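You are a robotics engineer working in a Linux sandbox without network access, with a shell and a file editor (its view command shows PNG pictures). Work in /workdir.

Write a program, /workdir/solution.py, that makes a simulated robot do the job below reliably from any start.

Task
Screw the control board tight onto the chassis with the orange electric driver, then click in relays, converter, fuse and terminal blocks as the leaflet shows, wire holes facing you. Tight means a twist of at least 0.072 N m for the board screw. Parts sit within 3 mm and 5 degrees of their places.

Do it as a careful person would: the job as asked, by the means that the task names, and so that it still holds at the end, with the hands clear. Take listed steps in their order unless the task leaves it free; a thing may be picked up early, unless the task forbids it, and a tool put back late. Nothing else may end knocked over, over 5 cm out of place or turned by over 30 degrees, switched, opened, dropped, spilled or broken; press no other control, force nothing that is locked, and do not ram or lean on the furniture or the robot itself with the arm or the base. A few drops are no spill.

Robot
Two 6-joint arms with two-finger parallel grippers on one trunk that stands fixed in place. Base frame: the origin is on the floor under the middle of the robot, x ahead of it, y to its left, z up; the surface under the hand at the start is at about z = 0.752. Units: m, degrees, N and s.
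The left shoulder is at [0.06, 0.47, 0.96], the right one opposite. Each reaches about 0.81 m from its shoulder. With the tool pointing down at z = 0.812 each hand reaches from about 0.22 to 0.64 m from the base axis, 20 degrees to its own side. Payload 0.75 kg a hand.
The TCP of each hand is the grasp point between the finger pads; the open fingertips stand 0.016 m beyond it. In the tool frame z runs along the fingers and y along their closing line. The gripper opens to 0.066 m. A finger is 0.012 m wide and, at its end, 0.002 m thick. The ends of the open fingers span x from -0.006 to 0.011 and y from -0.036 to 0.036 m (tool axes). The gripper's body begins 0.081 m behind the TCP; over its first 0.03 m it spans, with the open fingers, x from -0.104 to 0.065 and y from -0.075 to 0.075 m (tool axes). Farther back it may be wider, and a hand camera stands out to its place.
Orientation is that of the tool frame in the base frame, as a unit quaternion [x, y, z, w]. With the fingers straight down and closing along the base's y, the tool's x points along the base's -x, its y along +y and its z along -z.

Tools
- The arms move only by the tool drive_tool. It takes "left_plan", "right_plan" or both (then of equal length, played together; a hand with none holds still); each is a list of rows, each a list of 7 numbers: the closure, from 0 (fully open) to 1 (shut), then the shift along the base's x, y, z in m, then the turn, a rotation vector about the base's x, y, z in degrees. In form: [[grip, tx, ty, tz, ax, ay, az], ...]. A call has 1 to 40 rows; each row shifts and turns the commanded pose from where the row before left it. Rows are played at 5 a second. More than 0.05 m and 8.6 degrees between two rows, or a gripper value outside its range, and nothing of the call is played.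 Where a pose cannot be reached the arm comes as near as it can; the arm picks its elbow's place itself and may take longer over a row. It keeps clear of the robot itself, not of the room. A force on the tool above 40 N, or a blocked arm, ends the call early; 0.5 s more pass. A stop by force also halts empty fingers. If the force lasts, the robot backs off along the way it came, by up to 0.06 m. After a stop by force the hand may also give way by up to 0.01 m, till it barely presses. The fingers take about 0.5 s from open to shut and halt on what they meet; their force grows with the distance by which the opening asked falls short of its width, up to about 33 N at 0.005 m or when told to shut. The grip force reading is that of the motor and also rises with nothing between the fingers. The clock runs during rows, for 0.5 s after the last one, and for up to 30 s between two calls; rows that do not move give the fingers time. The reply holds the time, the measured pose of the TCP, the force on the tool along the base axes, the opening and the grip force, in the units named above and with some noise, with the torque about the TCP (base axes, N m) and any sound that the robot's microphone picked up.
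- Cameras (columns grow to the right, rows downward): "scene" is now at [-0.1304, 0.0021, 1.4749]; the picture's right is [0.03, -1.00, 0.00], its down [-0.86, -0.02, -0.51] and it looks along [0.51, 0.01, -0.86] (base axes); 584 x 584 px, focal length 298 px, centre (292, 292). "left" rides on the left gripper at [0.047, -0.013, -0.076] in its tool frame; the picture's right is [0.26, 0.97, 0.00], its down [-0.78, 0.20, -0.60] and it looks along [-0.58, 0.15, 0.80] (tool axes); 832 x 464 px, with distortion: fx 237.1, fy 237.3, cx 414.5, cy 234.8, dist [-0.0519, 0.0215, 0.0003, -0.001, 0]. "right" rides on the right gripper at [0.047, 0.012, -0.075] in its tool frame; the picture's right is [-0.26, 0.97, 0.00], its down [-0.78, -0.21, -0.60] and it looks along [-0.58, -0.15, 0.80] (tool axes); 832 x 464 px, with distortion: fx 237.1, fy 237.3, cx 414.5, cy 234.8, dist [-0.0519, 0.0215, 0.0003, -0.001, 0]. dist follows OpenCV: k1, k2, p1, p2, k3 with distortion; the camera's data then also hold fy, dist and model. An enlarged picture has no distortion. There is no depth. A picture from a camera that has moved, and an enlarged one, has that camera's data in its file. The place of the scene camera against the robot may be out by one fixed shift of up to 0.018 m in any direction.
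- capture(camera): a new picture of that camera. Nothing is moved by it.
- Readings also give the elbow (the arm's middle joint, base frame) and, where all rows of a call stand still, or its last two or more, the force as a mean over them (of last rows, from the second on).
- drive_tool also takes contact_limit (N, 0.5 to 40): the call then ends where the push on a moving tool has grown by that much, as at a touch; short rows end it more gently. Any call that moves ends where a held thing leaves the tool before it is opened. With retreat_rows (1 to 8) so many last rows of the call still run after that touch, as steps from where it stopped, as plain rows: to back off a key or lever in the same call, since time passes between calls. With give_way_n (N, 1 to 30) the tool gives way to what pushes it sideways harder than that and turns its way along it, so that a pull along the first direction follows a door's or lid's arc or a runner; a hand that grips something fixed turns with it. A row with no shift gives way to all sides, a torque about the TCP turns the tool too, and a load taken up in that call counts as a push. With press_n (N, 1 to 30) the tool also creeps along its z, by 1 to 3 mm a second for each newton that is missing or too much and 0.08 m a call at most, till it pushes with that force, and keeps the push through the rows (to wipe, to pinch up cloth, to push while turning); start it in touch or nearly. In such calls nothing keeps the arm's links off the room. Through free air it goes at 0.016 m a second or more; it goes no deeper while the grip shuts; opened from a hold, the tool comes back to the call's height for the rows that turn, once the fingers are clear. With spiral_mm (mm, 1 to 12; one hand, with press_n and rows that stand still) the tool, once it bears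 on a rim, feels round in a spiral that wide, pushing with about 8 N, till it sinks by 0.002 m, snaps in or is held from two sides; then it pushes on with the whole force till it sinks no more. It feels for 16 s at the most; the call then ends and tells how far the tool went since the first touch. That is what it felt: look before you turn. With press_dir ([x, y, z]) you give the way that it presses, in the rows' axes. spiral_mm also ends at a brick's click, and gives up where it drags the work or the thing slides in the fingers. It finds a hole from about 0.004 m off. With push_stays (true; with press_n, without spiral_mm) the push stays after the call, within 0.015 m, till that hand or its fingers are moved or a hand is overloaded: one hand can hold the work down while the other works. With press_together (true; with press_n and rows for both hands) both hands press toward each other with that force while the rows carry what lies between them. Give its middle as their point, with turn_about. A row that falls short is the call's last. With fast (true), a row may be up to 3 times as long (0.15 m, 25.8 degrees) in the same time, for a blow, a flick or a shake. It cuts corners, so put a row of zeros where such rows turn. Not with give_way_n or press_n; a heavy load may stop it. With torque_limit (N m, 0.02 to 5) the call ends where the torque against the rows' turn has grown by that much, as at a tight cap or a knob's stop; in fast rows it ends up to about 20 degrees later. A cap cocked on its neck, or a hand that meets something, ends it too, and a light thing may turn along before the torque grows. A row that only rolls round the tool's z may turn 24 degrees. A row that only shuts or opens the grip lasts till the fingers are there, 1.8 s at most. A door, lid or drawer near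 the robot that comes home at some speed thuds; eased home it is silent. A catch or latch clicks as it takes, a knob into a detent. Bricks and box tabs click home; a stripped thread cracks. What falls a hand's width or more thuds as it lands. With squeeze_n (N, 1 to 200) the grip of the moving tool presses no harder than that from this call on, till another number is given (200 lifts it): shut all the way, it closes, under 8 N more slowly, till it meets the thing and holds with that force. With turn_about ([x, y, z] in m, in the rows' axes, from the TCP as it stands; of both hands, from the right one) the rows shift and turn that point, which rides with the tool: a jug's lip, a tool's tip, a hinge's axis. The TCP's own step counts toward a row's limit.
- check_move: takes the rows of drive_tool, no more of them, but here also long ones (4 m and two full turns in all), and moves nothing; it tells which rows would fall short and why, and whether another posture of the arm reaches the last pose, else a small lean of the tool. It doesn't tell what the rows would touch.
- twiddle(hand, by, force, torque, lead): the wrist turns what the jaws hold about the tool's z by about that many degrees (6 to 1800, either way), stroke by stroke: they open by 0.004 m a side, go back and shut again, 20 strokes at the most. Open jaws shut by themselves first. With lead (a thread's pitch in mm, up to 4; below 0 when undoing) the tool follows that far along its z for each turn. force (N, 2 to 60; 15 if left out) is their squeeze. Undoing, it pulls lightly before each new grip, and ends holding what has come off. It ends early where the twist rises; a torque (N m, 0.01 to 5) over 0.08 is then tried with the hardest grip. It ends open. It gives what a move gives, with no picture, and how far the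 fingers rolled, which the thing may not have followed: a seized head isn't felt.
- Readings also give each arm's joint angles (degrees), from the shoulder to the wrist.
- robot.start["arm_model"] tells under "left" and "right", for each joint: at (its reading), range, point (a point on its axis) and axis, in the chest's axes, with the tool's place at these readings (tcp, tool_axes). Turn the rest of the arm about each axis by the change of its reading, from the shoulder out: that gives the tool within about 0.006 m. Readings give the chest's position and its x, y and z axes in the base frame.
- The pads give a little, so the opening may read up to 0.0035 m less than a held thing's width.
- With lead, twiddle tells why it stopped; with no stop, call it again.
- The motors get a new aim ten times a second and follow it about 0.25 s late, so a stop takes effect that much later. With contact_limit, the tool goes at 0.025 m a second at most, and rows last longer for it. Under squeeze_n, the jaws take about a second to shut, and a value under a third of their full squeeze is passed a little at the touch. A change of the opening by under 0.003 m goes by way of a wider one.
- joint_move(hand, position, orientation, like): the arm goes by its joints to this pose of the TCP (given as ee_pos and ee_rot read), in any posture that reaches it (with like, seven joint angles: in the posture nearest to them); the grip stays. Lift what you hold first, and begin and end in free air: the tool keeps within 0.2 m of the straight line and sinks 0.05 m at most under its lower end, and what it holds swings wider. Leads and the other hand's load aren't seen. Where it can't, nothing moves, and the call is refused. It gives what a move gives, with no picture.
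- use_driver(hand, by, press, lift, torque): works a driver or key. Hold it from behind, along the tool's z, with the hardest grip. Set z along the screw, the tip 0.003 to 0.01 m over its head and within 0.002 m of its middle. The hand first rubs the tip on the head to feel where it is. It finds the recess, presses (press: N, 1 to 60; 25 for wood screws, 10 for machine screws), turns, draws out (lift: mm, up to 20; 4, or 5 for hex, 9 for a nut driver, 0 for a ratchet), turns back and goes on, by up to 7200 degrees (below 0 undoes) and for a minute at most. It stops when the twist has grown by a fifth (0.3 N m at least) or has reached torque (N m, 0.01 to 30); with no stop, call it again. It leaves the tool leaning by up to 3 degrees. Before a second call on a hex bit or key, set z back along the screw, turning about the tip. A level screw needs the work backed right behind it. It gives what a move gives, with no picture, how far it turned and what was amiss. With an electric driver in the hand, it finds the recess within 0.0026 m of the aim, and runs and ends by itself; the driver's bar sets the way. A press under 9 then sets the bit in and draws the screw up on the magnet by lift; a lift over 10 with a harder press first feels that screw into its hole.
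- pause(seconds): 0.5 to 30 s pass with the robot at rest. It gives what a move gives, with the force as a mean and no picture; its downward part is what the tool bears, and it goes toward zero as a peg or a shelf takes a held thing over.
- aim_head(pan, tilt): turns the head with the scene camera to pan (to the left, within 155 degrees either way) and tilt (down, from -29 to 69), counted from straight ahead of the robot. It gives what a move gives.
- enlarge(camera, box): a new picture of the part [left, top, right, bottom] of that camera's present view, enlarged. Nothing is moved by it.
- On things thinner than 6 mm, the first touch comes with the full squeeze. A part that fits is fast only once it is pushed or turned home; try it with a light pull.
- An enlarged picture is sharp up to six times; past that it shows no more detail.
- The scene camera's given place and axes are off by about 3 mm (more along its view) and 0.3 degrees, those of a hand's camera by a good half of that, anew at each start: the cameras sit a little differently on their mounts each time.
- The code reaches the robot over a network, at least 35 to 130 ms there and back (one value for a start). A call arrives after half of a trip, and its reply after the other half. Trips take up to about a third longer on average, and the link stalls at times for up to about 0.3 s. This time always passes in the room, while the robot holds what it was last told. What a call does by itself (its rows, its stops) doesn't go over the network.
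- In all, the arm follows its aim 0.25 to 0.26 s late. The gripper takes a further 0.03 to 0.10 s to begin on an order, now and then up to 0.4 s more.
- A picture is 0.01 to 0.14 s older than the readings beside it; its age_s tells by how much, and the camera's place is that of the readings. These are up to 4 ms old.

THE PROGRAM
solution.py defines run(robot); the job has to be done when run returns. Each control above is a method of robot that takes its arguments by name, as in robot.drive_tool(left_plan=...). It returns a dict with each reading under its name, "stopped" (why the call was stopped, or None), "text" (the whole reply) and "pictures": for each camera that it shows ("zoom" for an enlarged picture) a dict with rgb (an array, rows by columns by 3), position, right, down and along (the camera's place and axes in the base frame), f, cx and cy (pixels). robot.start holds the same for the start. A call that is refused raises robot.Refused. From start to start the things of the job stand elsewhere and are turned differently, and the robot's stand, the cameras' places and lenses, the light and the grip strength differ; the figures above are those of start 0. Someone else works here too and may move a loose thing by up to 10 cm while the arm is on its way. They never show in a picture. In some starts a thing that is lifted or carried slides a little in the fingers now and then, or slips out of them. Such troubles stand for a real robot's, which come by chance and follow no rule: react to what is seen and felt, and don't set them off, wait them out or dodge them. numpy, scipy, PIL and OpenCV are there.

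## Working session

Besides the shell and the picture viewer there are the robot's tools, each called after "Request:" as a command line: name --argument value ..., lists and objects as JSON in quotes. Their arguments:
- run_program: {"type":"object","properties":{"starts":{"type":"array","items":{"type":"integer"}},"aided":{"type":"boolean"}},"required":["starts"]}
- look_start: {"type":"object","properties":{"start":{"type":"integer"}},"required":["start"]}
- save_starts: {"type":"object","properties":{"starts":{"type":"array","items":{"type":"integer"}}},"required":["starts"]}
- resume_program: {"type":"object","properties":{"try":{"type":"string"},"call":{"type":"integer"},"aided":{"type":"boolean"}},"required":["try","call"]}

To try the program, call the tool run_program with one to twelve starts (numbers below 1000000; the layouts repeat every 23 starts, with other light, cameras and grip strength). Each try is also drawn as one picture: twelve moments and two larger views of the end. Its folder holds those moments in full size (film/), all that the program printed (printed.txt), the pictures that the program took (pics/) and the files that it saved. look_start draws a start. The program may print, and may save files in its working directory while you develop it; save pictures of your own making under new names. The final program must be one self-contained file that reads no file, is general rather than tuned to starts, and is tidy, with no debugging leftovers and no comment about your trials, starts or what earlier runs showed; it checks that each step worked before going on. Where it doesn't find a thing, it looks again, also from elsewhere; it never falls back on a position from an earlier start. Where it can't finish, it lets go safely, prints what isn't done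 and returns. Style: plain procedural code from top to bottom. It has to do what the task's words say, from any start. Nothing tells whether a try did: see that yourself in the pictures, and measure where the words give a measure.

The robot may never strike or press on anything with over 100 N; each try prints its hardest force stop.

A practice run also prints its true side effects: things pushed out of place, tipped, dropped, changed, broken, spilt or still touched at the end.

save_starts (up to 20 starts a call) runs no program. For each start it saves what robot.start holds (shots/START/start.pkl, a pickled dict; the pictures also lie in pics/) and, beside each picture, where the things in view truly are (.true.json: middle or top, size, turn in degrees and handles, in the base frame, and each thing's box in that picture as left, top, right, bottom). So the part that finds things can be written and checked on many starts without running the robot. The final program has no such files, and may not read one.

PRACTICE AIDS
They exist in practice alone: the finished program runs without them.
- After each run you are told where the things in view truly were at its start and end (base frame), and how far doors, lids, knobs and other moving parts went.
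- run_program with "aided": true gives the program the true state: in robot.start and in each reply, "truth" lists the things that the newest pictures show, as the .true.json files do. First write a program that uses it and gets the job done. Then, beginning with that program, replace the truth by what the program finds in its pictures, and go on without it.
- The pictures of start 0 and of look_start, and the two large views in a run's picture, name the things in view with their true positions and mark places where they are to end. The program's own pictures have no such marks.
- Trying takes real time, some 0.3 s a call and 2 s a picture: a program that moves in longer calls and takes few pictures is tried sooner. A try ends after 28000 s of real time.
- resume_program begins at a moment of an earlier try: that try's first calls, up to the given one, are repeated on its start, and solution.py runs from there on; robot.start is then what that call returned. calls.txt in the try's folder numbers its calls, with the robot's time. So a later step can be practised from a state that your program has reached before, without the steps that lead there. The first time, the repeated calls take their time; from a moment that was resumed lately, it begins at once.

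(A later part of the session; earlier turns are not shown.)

Request:
run_program --starts '[217,223,224,225,226,227,228,229,230,231,232,233]' --aided true

```text
start 217: the program ran to its end; ended at 997 s after 763 calls; force stops 0; side effects: none; picture: runs/044_start217/film.png
truly, at the start (base frame, m): control board middle [0.403, 0.302, 0.775], turned -94.0 degrees; board screw middle [0.417, -0.168, 0.75], turned -152.0 degrees; board screw middle [0.338, -0.112, 0.75], turned -47.0 degrees; blue relay middle [0.497, 0.522, 0.757], turned -152.0 degrees; yellow relay middle [0.633, 0.262, 0.761], turned -1.0 degrees; yellow relay middle [0.553, 0.304, 0.761], turned -13.0 degrees; blue relay middle [0.616, 0.382, 0.761], turned -122.0 degrees; white converter middle [0.728, 0.339, 0.749], turned -47.0 degrees; red fuse carrier middle [0.441, 0.484, 0.753], turned -135.0 degrees; grey terminal block middle [0.391, -0.299, 0.751], turned -156.0 degrees; green terminal block middle [0.579, -0.175, 0.751], turned 159.0 degrees; orange terminal block middle [0.548, -0.262, 0.751], turned -28.0 degrees; relay tray middle [0.585, 0.32, 0.744], turned -90.0 degrees; control chassis middle [0.48, 0.0, 0.765], turned -90.0 degrees; electric cross screwdriver middle [0.624, -0.288, 0.899], turned -90.0 degrees; way bar (green end pushed in: it drives in; red: o middle [0.619, -0.288, 0.848], slid to 0.005 (shut -0.005, open 0.005)
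truly, at the end (base frame, m): control board middle [0.48, 0.0, 0.785], turned -90.0 degrees; board screw middle [0.417, -0.1, 0.766], turned 178.0 degrees; blue relay middle [0.528, -0.056, 0.792], turned -90.0 degrees; yellow relay middle [0.528, 0.019, 0.792], turned -90.0 degrees; yellow relay middle [0.528, -0.019, 0.792], turned -91.0 degrees; blue relay middle [0.528, 0.056, 0.792], turned -90.0 degrees; white converter middle [0.478, 0.058, 0.784], turned -90.0 degrees; red fuse carrier middle [0.478, -0.055, 0.787], turned -90.0 degrees; grey terminal block middle [0.423, -0.007, 0.786], turned -90.0 degrees; green terminal block middle [0.423, 0.047, 0.786], turned -90.0 degrees; orange terminal block middle [0.423, -0.053, 0.786], turned -90.0 degrees
truly, parts that move: way bar (green end pushed in: it drives in; red: o slides from -5 (shut) to 5 (open) mm: 5 at the start, 5 to 5 on the way, 5 at the end; electric cross screwdriver shaft turns from 0 (shut) to 360 (open) degrees: -0 at the start, -14115.3 to -0 on the way, -14115.3 at the end
done 23 of 23

start 223: the program ran to its end; ended at 1000 s after 716 calls; force stops 0; side effects: none; picture: runs/044_start223/film.png
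truly, at the start (base frame, m): control board middle [0.389, 0.288, 0.775], turned -81.0 degrees; board screw middle [0.445, -0.286, 0.754], turned -20.0 degrees; board screw middle [0.318, -0.195, 0.75], turned -44.0 degrees; board screw middle [0.304, -0.084, 0.75], turned -172.0 degrees; board screw middle [0.472, -0.389, 0.754], turned 14.0 degrees; blue relay middle [0.424, 0.461, 0.757], turned 113.0 degrees; yellow relay middle [0.612, 0.125, 0.757], turned -172.0 degrees; yellow relay middle [0.708, 0.395, 0.757], turned 157.0 degrees; blue relay middle [0.708, 0.255, 0.757], turned 122.0 degrees; white converter middle [0.568, 0.354, 0.753], turned 142.0 degrees; red fuse carrier middle [0.612, -0.037, 0.753], turned 91.0 degrees; grey terminal block middle [0.42, -0.171, 0.751], turned 32.0 degrees; green terminal block middle [0.543, -0.311, 0.751], turned 169.0 degrees; orange terminal block middle [0.317, -0.369, 0.751], turned -138.0 degrees; control chassis middle [0.48, 0.0, 0.765], turned -90.0 degrees; electric cross screwdriver middle [0.624, -0.288, 0.899], turned -90.0 degrees
truly, at the end (base frame, m): control board middle [0.479, 0.0, 0.785], turned -90.0 degrees; board screw middle [0.417, 0.1, 0.766], turned -141.0 degrees; board screw middle [0.417, -0.1, 0.766], turned -133.0 degrees; board screw middle [0.543, 0.1, 0.766], turned 118.0 degrees; board screw middle [0.543, -0.1, 0.766], turned -138.0 degrees; blue relay middle [0.527, 0.056, 0.792], turned -91.0 degrees; yellow relay middle [0.527, 0.018, 0.792], turned -91.0 degrees; yellow relay middle [0.527, -0.019, 0.792], turned -90.0 degrees; blue relay middle [0.527, -0.056, 0.792], turned -90.0 degrees; white converter middle [0.477, 0.058, 0.784], turned -90.0 degrees; red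 fuse carrier middle [0.477, -0.055, 0.787], turned -91.0 degrees; grey terminal block middle [0.422, -0.006, 0.786], turned -90.0 degrees; green terminal block middle [0.422, 0.048, 0.786], turned -90.0 degrees; orange terminal block middle [0.422, -0.052, 0.786], turned -91.0 degrees
truly, parts that move: way bar (green end pushed in: it drives in; red: o slides from -5 (shut) to 5 (open) mm: 5 at the start, 5 to 5 on the way, 5 at the end; electric cross screwdriver shaft turns from 0 (shut) to 360 (open) degrees: -0 at the start, -11114.9 to -0 on the way, -11114.9 at the end
done 23 of 23

start 224: the program ran to its end; ended at 1114 s after 787 calls; force stops 1, the hardest at 40 N; side effects: none; picture: runs/044_start224/film.png
truly, at the start (base frame, m): control board middle [0.401, 0.355, 0.775], turned -75.0 degrees; board screw middle [0.356, -0.368, 0.75], turned -115.0 degrees; blue relay middle [0.631, 0.078, 0.757], turned 20.0 degrees; yellow relay middle [0.602, 0.299, 0.761], turned 173.0 degrees; yellow relay middle [0.459, 0.557, 0.757], turned -83.0 degrees; blue relay middle [0.612, 0.55, 0.757], turned 130.0 degrees; white converter middle [0.58, 0.386, 0.753], turned 98.0 degrees; red fuse carrier middle [0.637, 0.18, 0.753], turned -104.0 degrees; grey terminal block middle [0.633, 0.031, 0.751], turned 113.0 degrees; green terminal block middle [0.548, -0.329, 0.751], turned -142.0 degrees; orange terminal block middle [0.315, -0.309, 0.751], turned 104.0 degrees; control chassis middle [0.48, 0.05, 0.765], turned -90.0 degrees; relay tray middle [0.611, 0.361, 0.744], turned -99.0 degrees; electric cross screwdriver middle [0.624, -0.238, 0.899], turned -90.0 degrees; terminal tray middle [0.456, -0.279, 0.744],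 turned -93.0 degrees; way bar (green end pushed in: it drives in; red: o middle [0.619, -0.238, 0.848], slid to 0.005 (shut -0.005, open 0.005)
truly, at the end (base frame, m): control board middle [0.48, 0.05, 0.785], turned -90.0 degrees; board screw middle [0.417, -0.05, 0.766], turned 5.0 degrees; blue relay middle [0.528, -0.006, 0.792], turned -90.0 degrees; yellow relay middle [0.528, 0.031, 0.792], turned -90.0 degrees; yellow relay middle [0.528, 0.069, 0.792], turned -90.0 degrees; blue relay middle [0.528, 0.106, 0.792], turned -90.0 degrees; white converter middle [0.478, 0.108, 0.784], turned -90.0 degrees; red fuse carrier middle [0.478, -0.005, 0.787], turned -90.0 degrees; grey terminal block middle [0.423, 0.044, 0.786], turned -90.0 degrees; green terminal block middle [0.423, 0.098, 0.786], turned -91.0 degrees; orange terminal block middle [0.423, -0.002, 0.786], turned -90.0 degrees
truly, parts that move: way bar (green end pushed in: it drives in; red: o slides from -5 (shut) to 5 (open) mm: 5 at the start, 5 to 5 on the way, 5 at the end; electric cross screwdriver shaft turns from 0 (shut) to 360 (open) degrees: -0 at the start, -14380.3 to -0 on the way, -14380.3 at the end
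done 23 of 23

start 225: the program ran to its end; ended at 981 s after 729 calls; force stops 0; side effects: none; picture: runs/044_start225/film.png
truly, at the start (base frame, m): control board middle [0.357, 0.31, 0.775], turned -78.0 degrees; board screw middle [0.455, -0.438, 0.75], turned -149.0 degrees; board screw middle [0.539, -0.178, 0.75], turned 35.0 degrees; board screw middle [0.48, -0.265, 0.75], turned 180.0 degrees; board screw middle [0.299, -0.399, 0.75], turned -24.0 degrees; blue relay middle [0.273, 0.139, 0.757], turned 0.0 degrees; yellow relay middle [0.566, 0.247, 0.761], turned 24.0 degrees; yellow relay middle [0.594, 0.503, 0.757], turned 14.0 degrees; blue relay middle [0.707, 0.292, 0.757], turned -68.0 degrees; white converter middle [0.582, 0.092, 0.749], turned -163.0 degrees; red fuse carrier middle [0.609, -0.008, 0.753], turned -74.0 degrees; grey terminal block middle [0.498, -0.33, 0.751], turned -60.0 degrees; green terminal block middle [0.573, -0.104, 0.751], turned 68.0 degrees; orange terminal block middle [0.503, -0.409, 0.751], turned 66.0 degrees; control chassis middle [0.43, 0.0, 0.765], turned -90.0 degrees; electric cross screwdriver middle [0.574, -0.288, 0.899], turned -90.0 degrees
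truly, at the end (base frame, m): control board middle [0.429, 0.0, 0.785], turned -90.0 degrees; board screw middle [0.493, 0.1, 0.766], turned 61.0 degrees; board screw middle [0.367, -0.1, 0.766], turned -84.0 degrees; blue relay middle [0.477, 0.056, 0.792], turned -90.0 degrees; yellow relay middle [0.477, -0.019, 0.792], turned -90.0 degrees; yellow relay middle [0.477, 0.019, 0.792], turned -90.0 degrees; blue relay middle [0.477, -0.056, 0.792], turned -90.0 degrees; white converter middle [0.427, 0.058, 0.784], turned -90.0 degrees; red fuse carrier middle [0.427, -0.055, 0.787], turned -90.0 degrees; grey terminal block middle [0.372, -0.006, 0.786], turned -90.0 degrees; green terminal block middle [0.372, 0.048, 0.786], turned -90.0 degrees; orange terminal block middle [0.372, -0.052, 0.786], turned -90.0 degrees
truly, parts that move: way bar (green end pushed in: it drives in; red: o slides from -5 (shut) to 5 (open) mm: 5 at the start, 5 to 5 on the way, 5 at the end; electric cross screwdriver shaft turns from 0 (shut) to 360 (open) degrees: -0 at the start, -11181.8 to -0 on the way, -11181.8 at the end
done 23 of 23
While trying to fetch out what is hard to reach: the fuse has left the right hand

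start 226: the program ran to its end; ended at 922 s after 676 calls; force stops 0; side effects: none; picture: runs/044_start226/film.png
truly, at the start (base frame, m): control board middle [0.413, 0.45, 0.775], turned -87.0 degrees; board screw middle [0.354, -0.049, 0.75], turned -52.0 degrees; board screw middle [0.355, -0.016, 0.75], turned -103.0 degrees; board screw middle [0.421, -0.109, 0.75], turned 180.0 degrees; board screw middle [0.571, -0.068, 0.75], turned 171.0 degrees; blue relay middle [0.523, 0.645, 0.757], turned -32.0 degrees; yellow relay middle [0.736, 0.394, 0.757], turned -145.0 degrees; yellow relay middle [0.605, 0.417, 0.761], turned -121.0 degrees; blue relay middle [0.559, 0.511, 0.761], turned -47.0 degrees; white converter middle [0.642, 0.196, 0.749], turned 131.0 degrees; red fuse carrier middle [0.339, 0.17, 0.753], turned -140.0 degrees; grey terminal block middle [0.358, -0.276, 0.751], turned -72.0 degrees; green terminal block middle [0.48, -0.387, 0.751], turned 179.0 degrees; orange terminal block middle [0.546, -0.337, 0.751], turned 41.0 degrees; electric cross screwdriver middle [0.624, -0.187, 0.899], turned -90.0 degrees; way bar (green end pushed in: it drives in; red: o middle [0.619, -0.187, 0.848], slid to 0.005 (shut -0.005, open 0.005)
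truly, at the end (base frame, m): control board middle [0.48, 0.101, 0.785], turned -90.0 degrees; board screw middle [0.417, 0.2, 0.766], turned 133.0 degrees; board screw middle [0.543, 0.201, 0.766], turned 133.0 degrees; board screw middle [0.543, 0.001, 0.766], turned 105.0 degrees; board screw middle [0.417, 0.0, 0.766], turned 93.0 degrees; blue relay middle [0.528, 0.157, 0.792], turned -90.0 degrees; yellow relay middle [0.528, 0.082, 0.792], turned -90.0 degrees; yellow relay middle [0.528, 0.12, 0.792], turned -90.0 degrees; blue relay middle [0.528, 0.045, 0.792], turned -91.0 degrees; white converter middle [0.478, 0.159, 0.784], turned -90.0 degrees; red fuse carrier middle [0.478, 0.046, 0.787], turned -89.0 degrees; grey terminal block middle [0.423, 0.095, 0.786], turned -91.0 degrees; green terminal block middle [0.423, 0.149, 0.786], turned -90.0 degrees; orange terminal block middle [0.423, 0.049, 0.786], turned -90.0 degrees; board rest middle [0.413, 0.45, 0.75], turned -87.0 degrees
truly, parts that move: way bar (green end pushed in: it drives in; red: o slides from -5 (shut) to 5 (open) mm: 5 at the start, 5 to 5 on the way, 5 at the end; electric cross screwdriver shaft turns from 0 (shut) to 360 (open) degrees: -0 at the start, -12684.9 to -0 on the way, -12684.9 at the end
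done 23 of 23

start 227: the program ran to its end; ended at 1017 s after 747 calls; force stops 0; side effects: none; picture: runs/044_start227/film.png
truly, at the start (base frame, m): control board middle [0.421, 0.313, 0.775], turned -91.0 degrees; board screw middle [0.605, -0.184, 0.75], turned 127.0 degrees; board screw middle [0.395, -0.387, 0.75], turned 137.0 degrees; board screw middle [0.298, -0.28, 0.75], turned 43.0 degrees; board screw middle [0.527, -0.282, 0.75], turned 41.0 degrees; blue relay middle [0.604, 0.402, 0.761], turned 92.0 degrees; yellow relay middle [0.614, 0.22, 0.761], turned -138.0 degrees; yellow relay middle [0.597, 0.534, 0.757], turned 5.0 degrees; blue relay middle [0.754, 0.329, 0.757], turned 103.0 degrees; white converter middle [0.681, 0.448, 0.749], turned 61.0 degrees; red fuse carrier middle [0.574, 0.173, 0.753], turned -43.0 degrees; grey terminal block middle [0.351, -0.116, 0.751], turned -123.0 degrees; green terminal block middle [0.396, -0.313, 0.751], turned 176.0 degrees; orange terminal block middle [0.364, -0.163, 0.751], turned 155.0 degrees; control chassis middle [0.48, 0.0, 0.765], turned -90.0 degrees; relay tray middle [0.585, 0.32, 0.744], turned -90.0 degrees
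truly, at the end (base frame, m): control board middle [0.479, 0.0, 0.785], turned -90.0 degrees; board screw middle [0.417, -0.1, 0.766], turned 21.0 degrees; board screw middle [0.543, -0.1, 0.766], turned -143.0 degrees; blue relay middle [0.527, 0.056, 0.792], turned -90.0 degrees; yellow relay middle [0.527, 0.019, 0.792], turned -90.0 degrees; yellow relay middle [0.527, -0.019, 0.792], turned -90.0 degrees; blue relay middle [0.527, -0.056, 0.792], turned -90.0 degrees; white converter middle [0.477, 0.058, 0.784], turned -90.0 degrees; red fuse carrier middle [0.477, -0.055, 0.788], turned -90.0 degrees; grey terminal block middle [0.422, -0.006, 0.786], turned -90.0 degrees; green terminal block middle [0.422, 0.048, 0.786], turned -91.0 degrees; orange terminal block middle [0.422, -0.052, 0.786], turned -90.0 degrees
truly, parts that move: electric cross screwdriver shaft turns from 0 (shut) to 360 (open) degrees: -0 at the start, -15275.7 to -0 on the way, -15275.7 at the end; way bar (green end pushed in: it drives in; red: o slides from -5 (shut) to 5 (open) mm: 5 at the start, 5 to 5 on the way, 5 at the end
done 23 of 23

start 228: the program ran to its end; ended at 924 s after 684 calls; force stops 0; side effects: none; picture: runs/044_start228/film.png
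truly, at the start (base frame, m): control board middle [0.347, 0.181, 0.775], turned -92.0 degrees; board screw middle [0.556, -0.222, 0.75], turned 173.0 degrees; board screw middle [0.287, -0.614, 0.75], turned -37.0 degrees; board screw middle [0.29, -0.283, 0.75], turned -136.0 degrees; board screw middle [0.483, -0.327, 0.75], turned -36.0 degrees; blue relay middle [0.56, -0.045, 0.757], turned 179.0 degrees; yellow relay middle [0.616, -0.146, 0.757], turned -172.0 degrees; yellow relay middle [0.588, 0.307, 0.757], turned -172.0 degrees; blue relay middle [0.633, 0.08, 0.757], turned 7.0 degrees; white converter middle [0.499, 0.2, 0.753], turned -34.0 degrees; red fuse carrier middle [0.292, -0.017, 0.753], turned 6.0 degrees; grey terminal block middle [0.274, -0.511, 0.751], turned -12.0 degrees; green terminal block middle [0.61, -0.248, 0.751], turned -33.0 degrees; orange terminal block middle [0.341, -0.538, 0.751], turned 129.0 degrees; relay tray middle [0.513, 0.142, 0.744], turned -94.0 degrees; control chassis middle [0.43, -0.15, 0.765], turned -90.0 degrees
truly, at the end (base frame, m): control board middle [0.429, -0.15, 0.785], turned -90.0 degrees; board screw middle [0.493, -0.25, 0.766], turned -120.0 degrees; blue relay middle [0.477, -0.094, 0.792], turned -90.0 degrees; yellow relay middle [0.477, -0.131, 0.792], turned -90.0 degrees; yellow relay middle [0.477, -0.169, 0.792], turned -90.0 degrees; blue relay middle [0.477, -0.206, 0.792], turned -90.0 degrees; white converter middle [0.427, -0.092, 0.784], turned -90.0 degrees; red fuse carrier middle [0.427, -0.205, 0.787], turned -90.0 degrees; grey terminal block middle [0.372, -0.156, 0.786], turned -90.0 degrees; green terminal block middle [0.372, -0.102, 0.786], turned -90.0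 degrees; orange terminal block middle [0.372, -0.202, 0.786], turned -91.0 degrees; cross screwdriver middle [0.575, -0.524, 0.841], turned -90.0 degrees; electric cross screwdriver middle [0.574, -0.44, 0.899], turned -91.0 degrees; terminal tray middle [0.415, -0.47, 0.744], turned -90.0 degrees; way bar (green end pushed in: it drives in; red: o middle [0.569, -0.439, 0.848], slid to 0.005 (shut -0.005, open 0.005)
truly, parts that move: way bar (green end pushed in: it drives in; red: o slides from -5 (shut) to 5 (open) mm: 5 at the start, 5 to 5 on the way, 5 at the end; electric cross screwdriver shaft turns from 0 (shut) to 360 (open) degrees: -0 at the start, -13077.3 to -0 on the way, -13077.3 at the end
done 23 of 23

start 229: the program ran to its end; ended at 989 s after 727 calls; force stops 0; side effects: none; picture: runs/044_start229/film.png
truly, at the start (base frame, m): control board middle [0.418, 0.306, 0.775], turned -93.0 degrees; board screw middle [0.308, -0.248, 0.75], turned -52.0 degrees; board screw middle [0.482, -0.173, 0.75], turned -24.0 degrees; blue relay middle [0.327, 0.135, 0.757], turned 115.0 degrees; yellow relay middle [0.609, 0.337, 0.761], turned 84.0 degrees; yellow relay middle [0.604, 0.405, 0.761], turned -68.0 degrees; blue relay middle [0.746, 0.246, 0.757], turned -147.0 degrees; white converter middle [0.705, 0.384, 0.749], turned 56.0 degrees; red fuse carrier middle [0.323, -0.008, 0.753], turned 6.0 degrees; grey terminal block middle [0.338, -0.385, 0.751], turned -14.0 degrees; green terminal block middle [0.631, -0.164, 0.751], turned 154.0 degrees; orange terminal block middle [0.475, -0.394, 0.755], turned 4.0 degrees; control chassis middle [0.48, 0.0, 0.765], turned -90.0 degrees; relay tray middle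 [0.588, 0.308, 0.744], turned -89.0 degrees; electric cross screwdriver middle [0.624, -0.288, 0.899], turned -90.0 degrees; terminal tray middle [0.452, -0.342, 0.744], turned -94.0 degrees
truly, at the end (base frame, m): control board middle [0.48, 0.0, 0.785], turned -90.0 degrees; board screw middle [0.417, -0.1, 0.766], turned -124.0 degrees; board screw middle [0.543, 0.1, 0.766], turned -74.0 degrees; blue relay middle [0.528, 0.056, 0.792], turned -90.0 degrees; yellow relay middle [0.528, -0.019, 0.792], turned -90.0 degrees; yellow relay middle [0.528, 0.019, 0.792], turned -89.0 degrees; blue relay middle [0.528, -0.056, 0.792], turned -90.0 degrees; white converter middle [0.478, 0.058, 0.784], turned -90.0 degrees; red fuse carrier middle [0.478, -0.055, 0.787], turned -90.0 degrees; grey terminal block middle [0.423, -0.006, 0.786], turned -90.0 degrees; green terminal block middle [0.423, 0.048, 0.786], turned -90.0 degrees; orange terminal block middle [0.423, -0.052, 0.786], turned -90.0 degrees
truly, parts that move: way bar (green end pushed in: it drives in; red: o slides from -5 (shut) to 5 (open) mm: 5 at the start, 5 to 5 on the way, 5 at the end; electric cross screwdriver shaft turns from 0 (shut) to 360 (open) degrees: -0 at the start, -11930.7 to -0 on the way, -11930.6 at the end
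done 23 of 23

start 230: the program ran to its end; ended at 970 s after 675 calls; force stops 0; side effects: none; picture: runs/044_start230/film.png
truly, at the start (base frame, m): control board middle [0.374, 0.239, 0.775], turned -86.0 degrees; board screw middle [0.313, -0.168, 0.75], turned 0.0 degrees; board screw middle [0.329, -0.235, 0.75], turned 98.0 degrees; blue relay middle [0.425, 0.432, 0.757], turned 49.0 degrees; yellow relay middle [0.588, 0.327, 0.761], turned -63.0 degrees; yellow relay middle [0.499, 0.501, 0.757], turned -95.0 degrees; blue relay middle [0.273, -0.005, 0.757], turned 63.0 degrees; white converter middle [0.594, 0.108, 0.749], turned 131.0 degrees; red fuse carrier middle [0.702, 0.248, 0.753], turned -32.0 degrees; grey terminal block middle [0.561, -0.081, 0.751], turned -171.0 degrees; green terminal block middle [0.376, -0.221, 0.751], turned 4.0 degrees; orange terminal block middle [0.589, -0.192, 0.751], turned -65.0 degrees; control chassis middle [0.43, -0.05, 0.765], turned -90.0 degrees; electric cross screwdriver middle [0.574, -0.338, 0.899], turned -90.0 degrees; way bar (green end pushed in: it drives in; red: o middle [0.569, -0.338, 0.848], slid to 0.005 (shut -0.005, open 0.005); terminal tray middle [0.415, -0.37, 0.744], turned -90.0 degrees
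truly, at the end (base frame, m): control board middle [0.43, -0.05, 0.785], turned -90.0 degrees; board screw middle [0.367, -0.15, 0.766], turned -32.0 degrees; board screw middle [0.367, 0.05, 0.766], turned -50.0 degrees; blue relay middle [0.478, 0.006, 0.792], turned -90.0 degrees; yellow relay middle [0.478, -0.069, 0.792], turned -90.0 degrees; yellow relay middle [0.478, -0.031, 0.792], turned -90.0 degrees; blue relay middle [0.478, -0.106, 0.792], turned -90.0 degrees; white converter middle [0.428, 0.008, 0.784], turned -90.0 degrees; red fuse carrier middle [0.428, -0.105, 0.788], turned -90.0 degrees; grey terminal block middle [0.373, -0.056, 0.786], turned -90.0 degrees; green terminal block middle [0.373, -0.002, 0.786], turned -90.0 degrees; orange terminal block middle [0.373, -0.102, 0.786], turned -90.0 degrees; cross screwdriver middle [0.575, -0.424, 0.841], turned -90.0 degrees
truly, parts that move: way bar (green end pushed in: it drives in; red: o slides from -5 (shut) to 5 (open) mm: 5 at the start, 5 to 5 on the way, 5 at the end; electric cross screwdriver shaft turns from 0 (shut) to 360 (open) degrees: -0 at the start, -11879.3 to -0 on the way, -11879.3 at the end
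done 23 of 23

start 231: the program ran to its end; ended at 1137 s after 795 calls; force stops 0; side effects: none; picture: runs/044_start231/film.png
truly, at the start (base frame, m): control board middle [0.448, 0.295, 0.775], turned -102.0 degrees; board screw middle [0.377, -0.092, 0.75], turned 133.0 degrees; board screw middle [0.458, -0.408, 0.75], turned 139.0 degrees; board screw middle [0.368, 0.062, 0.75], turned 137.0 degrees; board screw middle [0.44, -0.443, 0.75], turned 134.0 degrees; blue relay middle [0.688, 0.117, 0.757], turned 98.0 degrees; yellow relay middle [0.398, 0.012, 0.757], turned -17.0 degrees; yellow relay middle [0.75, 0.306, 0.757], turned -28.0 degrees; blue relay middle [0.614, 0.486, 0.757], turned 141.0 degrees; white converter middle [0.626, 0.346, 0.753], turned 25.0 degrees; red fuse carrier middle [0.535, 0.497, 0.753], turned 112.0 degrees; grey terminal block middle [0.45, -0.238, 0.751], turned -22.0 degrees; green terminal block middle [0.507, -0.213, 0.755], turned -118.0 degrees; orange terminal block middle [0.366, -0.14, 0.751], turned 171.0 degrees; control chassis middle [0.53, 0.0, 0.765], turned -90.0 degrees; terminal tray middle [0.516, -0.271, 0.744], turned -90.0 degrees
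truly, at the end (base frame, m): control board middle [0.53, 0.0, 0.785], turned -90.0 degrees; board screw middle [0.593, 0.1, 0.766], turned 38.0 degrees; board screw middle [0.467, 0.1, 0.766], turned 71.0 degrees; blue relay middle [0.578, -0.056, 0.792], turned -90.0 degrees; yellow relay middle [0.578, 0.019, 0.792], turned -90.0 degrees; yellow relay middle [0.577, -0.019, 0.793], turned -90.0 degrees; blue relay middle [0.578, 0.056, 0.792], turned -91.0 degrees; white converter middle [0.528, 0.058, 0.784], turned -90.0 degrees; red fuse carrier middle [0.528, -0.055, 0.787], turned -90.0 degrees; grey terminal block middle [0.473, -0.006, 0.786], turned -90.0 degrees; green terminal block middle [0.473, 0.048, 0.786], turned -90.0 degrees; orange terminal block middle [0.473, -0.052, 0.786], turned -90.0 degrees
truly, parts that move: way bar (green end pushed in: it drives in; red: o slides from -5 (shut) to 5 (open) mm: 5 at the start, 5 to 5 on the way, 5 at the end; electric cross screwdriver shaft turns from 0 (shut) to 360 (open) degrees: -12214.8 at the start, -12214.8 to -12214.8 on the way, -12214.8 at the end
done 23 of 23

start 232: the program ran to its end; ended at 1020 s after 702 calls; force stops 0; side effects: none; picture: runs/044_start232/film.png
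truly, at the start (base frame, m): control board middle [0.351, 0.364, 0.775], turned -96.0 degrees; board screw middle [0.389, -0.276, 0.747], turned 98.0 degrees; board screw middle [0.262, -0.013, 0.75], turned 18.0 degrees; board screw middle [0.574, -0.07, 0.75], turned -171.0 degrees; blue relay middle [0.57, 0.473, 0.761], turned 161.0 degrees; yellow relay middle [0.51, 0.415, 0.761], turned 159.0 degrees; yellow relay middle [0.566, 0.252, 0.757], turned 103.0 degrees; blue relay middle [0.597, -0.001, 0.757], turned -41.0 degrees; white converter middle [0.425, 0.638, 0.749], turned -74.0 degrees; red fuse carrier middle [0.605, 0.175, 0.753], turned 163.0 degrees; grey terminal block middle [0.302, -0.048, 0.751], turned 101.0 degrees; green terminal block middle [0.296, -0.378, 0.751], turned 133.0 degrees; orange terminal block middle [0.359, -0.106, 0.751], turned -35.0 degrees; electric cross screwdriver middle [0.574, -0.187, 0.899], turned -90.0 degrees; control chassis middle [0.43, 0.1, 0.765], turned -90.0 degrees; way bar (green end pushed in: it drives in; red: o middle [0.569, -0.187, 0.848], slid to 0.005 (shut -0.005, open 0.005)
truly, at the end (base frame, m): control board middle [0.429, 0.1, 0.785], turned -90.0 degrees; blue relay middle [0.478, 0.156, 0.792], turned -90.0 degrees; yellow relay middle [0.478, 0.119, 0.792], turned -90.0 degrees; yellow relay middle [0.477, 0.082, 0.792], turned -90.0 degrees; blue relay middle [0.477, 0.044, 0.792], turned -90.0 degrees; white converter middle [0.428, 0.158, 0.784], turned -90.0 degrees; red fuse carrier middle [0.427, 0.046, 0.788], turned -90.0 degrees; grey terminal block middle [0.372, 0.095, 0.786], turned -91.0 degrees; green terminal block middle [0.373, 0.149, 0.786], turned -90.0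 degrees; orange terminal block middle [0.372, 0.049, 0.786], turned -90.0 degrees; board rest middle [0.351, 0.364, 0.75], turned -96.0 degrees
truly, parts that move: way bar (green end pushed in: it drives in; red: o slides from -5 (shut) to 5 (open) mm: 5 at the start, 5 to 5 on the way, 5 at the end; electric cross screwdriver shaft turns from 0 (shut) to 360 (open) degrees: -0 at the start, -11041.6 to -0 on the way, -11041.6 at the end
done 23 of 23

start 233: the program ran to its end; ended at 919 s after 689 calls; force stops 0; side effects: none; picture: runs/044_start233/film.png
truly, at the start (base frame, m): control board middle [0.393, 0.322, 0.775], turned -92.0 degrees; board screw middle [0.29, 0.099, 0.75], turned -83.0 degrees; board screw middle [0.395, -0.486, 0.75], turned -31.0 degrees; board screw middle [0.304, -0.357, 0.75], turned -3.0 degrees; board screw middle [0.391, -0.434, 0.75], turned -54.0 degrees; blue relay middle [0.604, 0.318, 0.761], turned 101.0 degrees; yellow relay middle [0.626, 0.09, 0.757], turned -141.0 degrees; yellow relay middle [0.457, 0.462, 0.757], turned 89.0 degrees; blue relay middle [0.549, 0.365, 0.761], turned 28.0 degrees; white converter middle [0.698, 0.191, 0.749], turned 34.0 degrees; red fuse carrier middle [0.592, 0.515, 0.753], turned -117.0 degrees; grey terminal block middle [0.328, -0.05, 0.751], turned 106.0 degrees; green terminal block middle [0.548, -0.383, 0.751], turned -69.0 degrees; orange terminal block middle [0.508, -0.179, 0.751], turned -85.0 degrees; control chassis middle [0.48, 0.0, 0.765], turned -90.0 degrees; electric cross screwdriver middle [0.624, -0.288, 0.899], turned -90.0 degrees
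truly, at the end (base frame, m): control board middle [0.48, -0.001, 0.785], turned -90.0 degrees; board screw middle [0.543, 0.1, 0.766], turned -114.0 degrees; board screw middle [0.417, -0.1, 0.766], turned -113.0 degrees; blue relay middle [0.528, -0.057, 0.792], turned -90.0 degrees; yellow relay middle [0.528, -0.02, 0.792], turned -91.0 degrees; yellow relay middle [0.528, 0.019, 0.792], turned -90.0 degrees; blue relay middle [0.528, 0.055, 0.792], turned -90.0 degrees; white converter middle [0.478, 0.057, 0.784], turned -90.0 degrees; red fuse carrier middle [0.478, -0.056, 0.787], turned -90.0 degrees; grey terminal block middle [0.423, -0.007, 0.786], turned -90.0 degrees; green terminal block middle [0.423, 0.047, 0.786], turned -90.0 degrees; orange terminal block middle [0.423, -0.053, 0.786], turned -89.0 degrees
truly, parts that move: way bar (green end pushed in: it drives in; red: o slides from -5 (shut) to 5 (open) mm: 5 at the start, 5 to 5 on the way, 5 at the end; electric cross screwdriver shaft turns from 0 (shut) to 360 (open) degrees: -0 at the start, -11596.8 to -0 on the way, -11596.8 at the end
done 23 of 23
```

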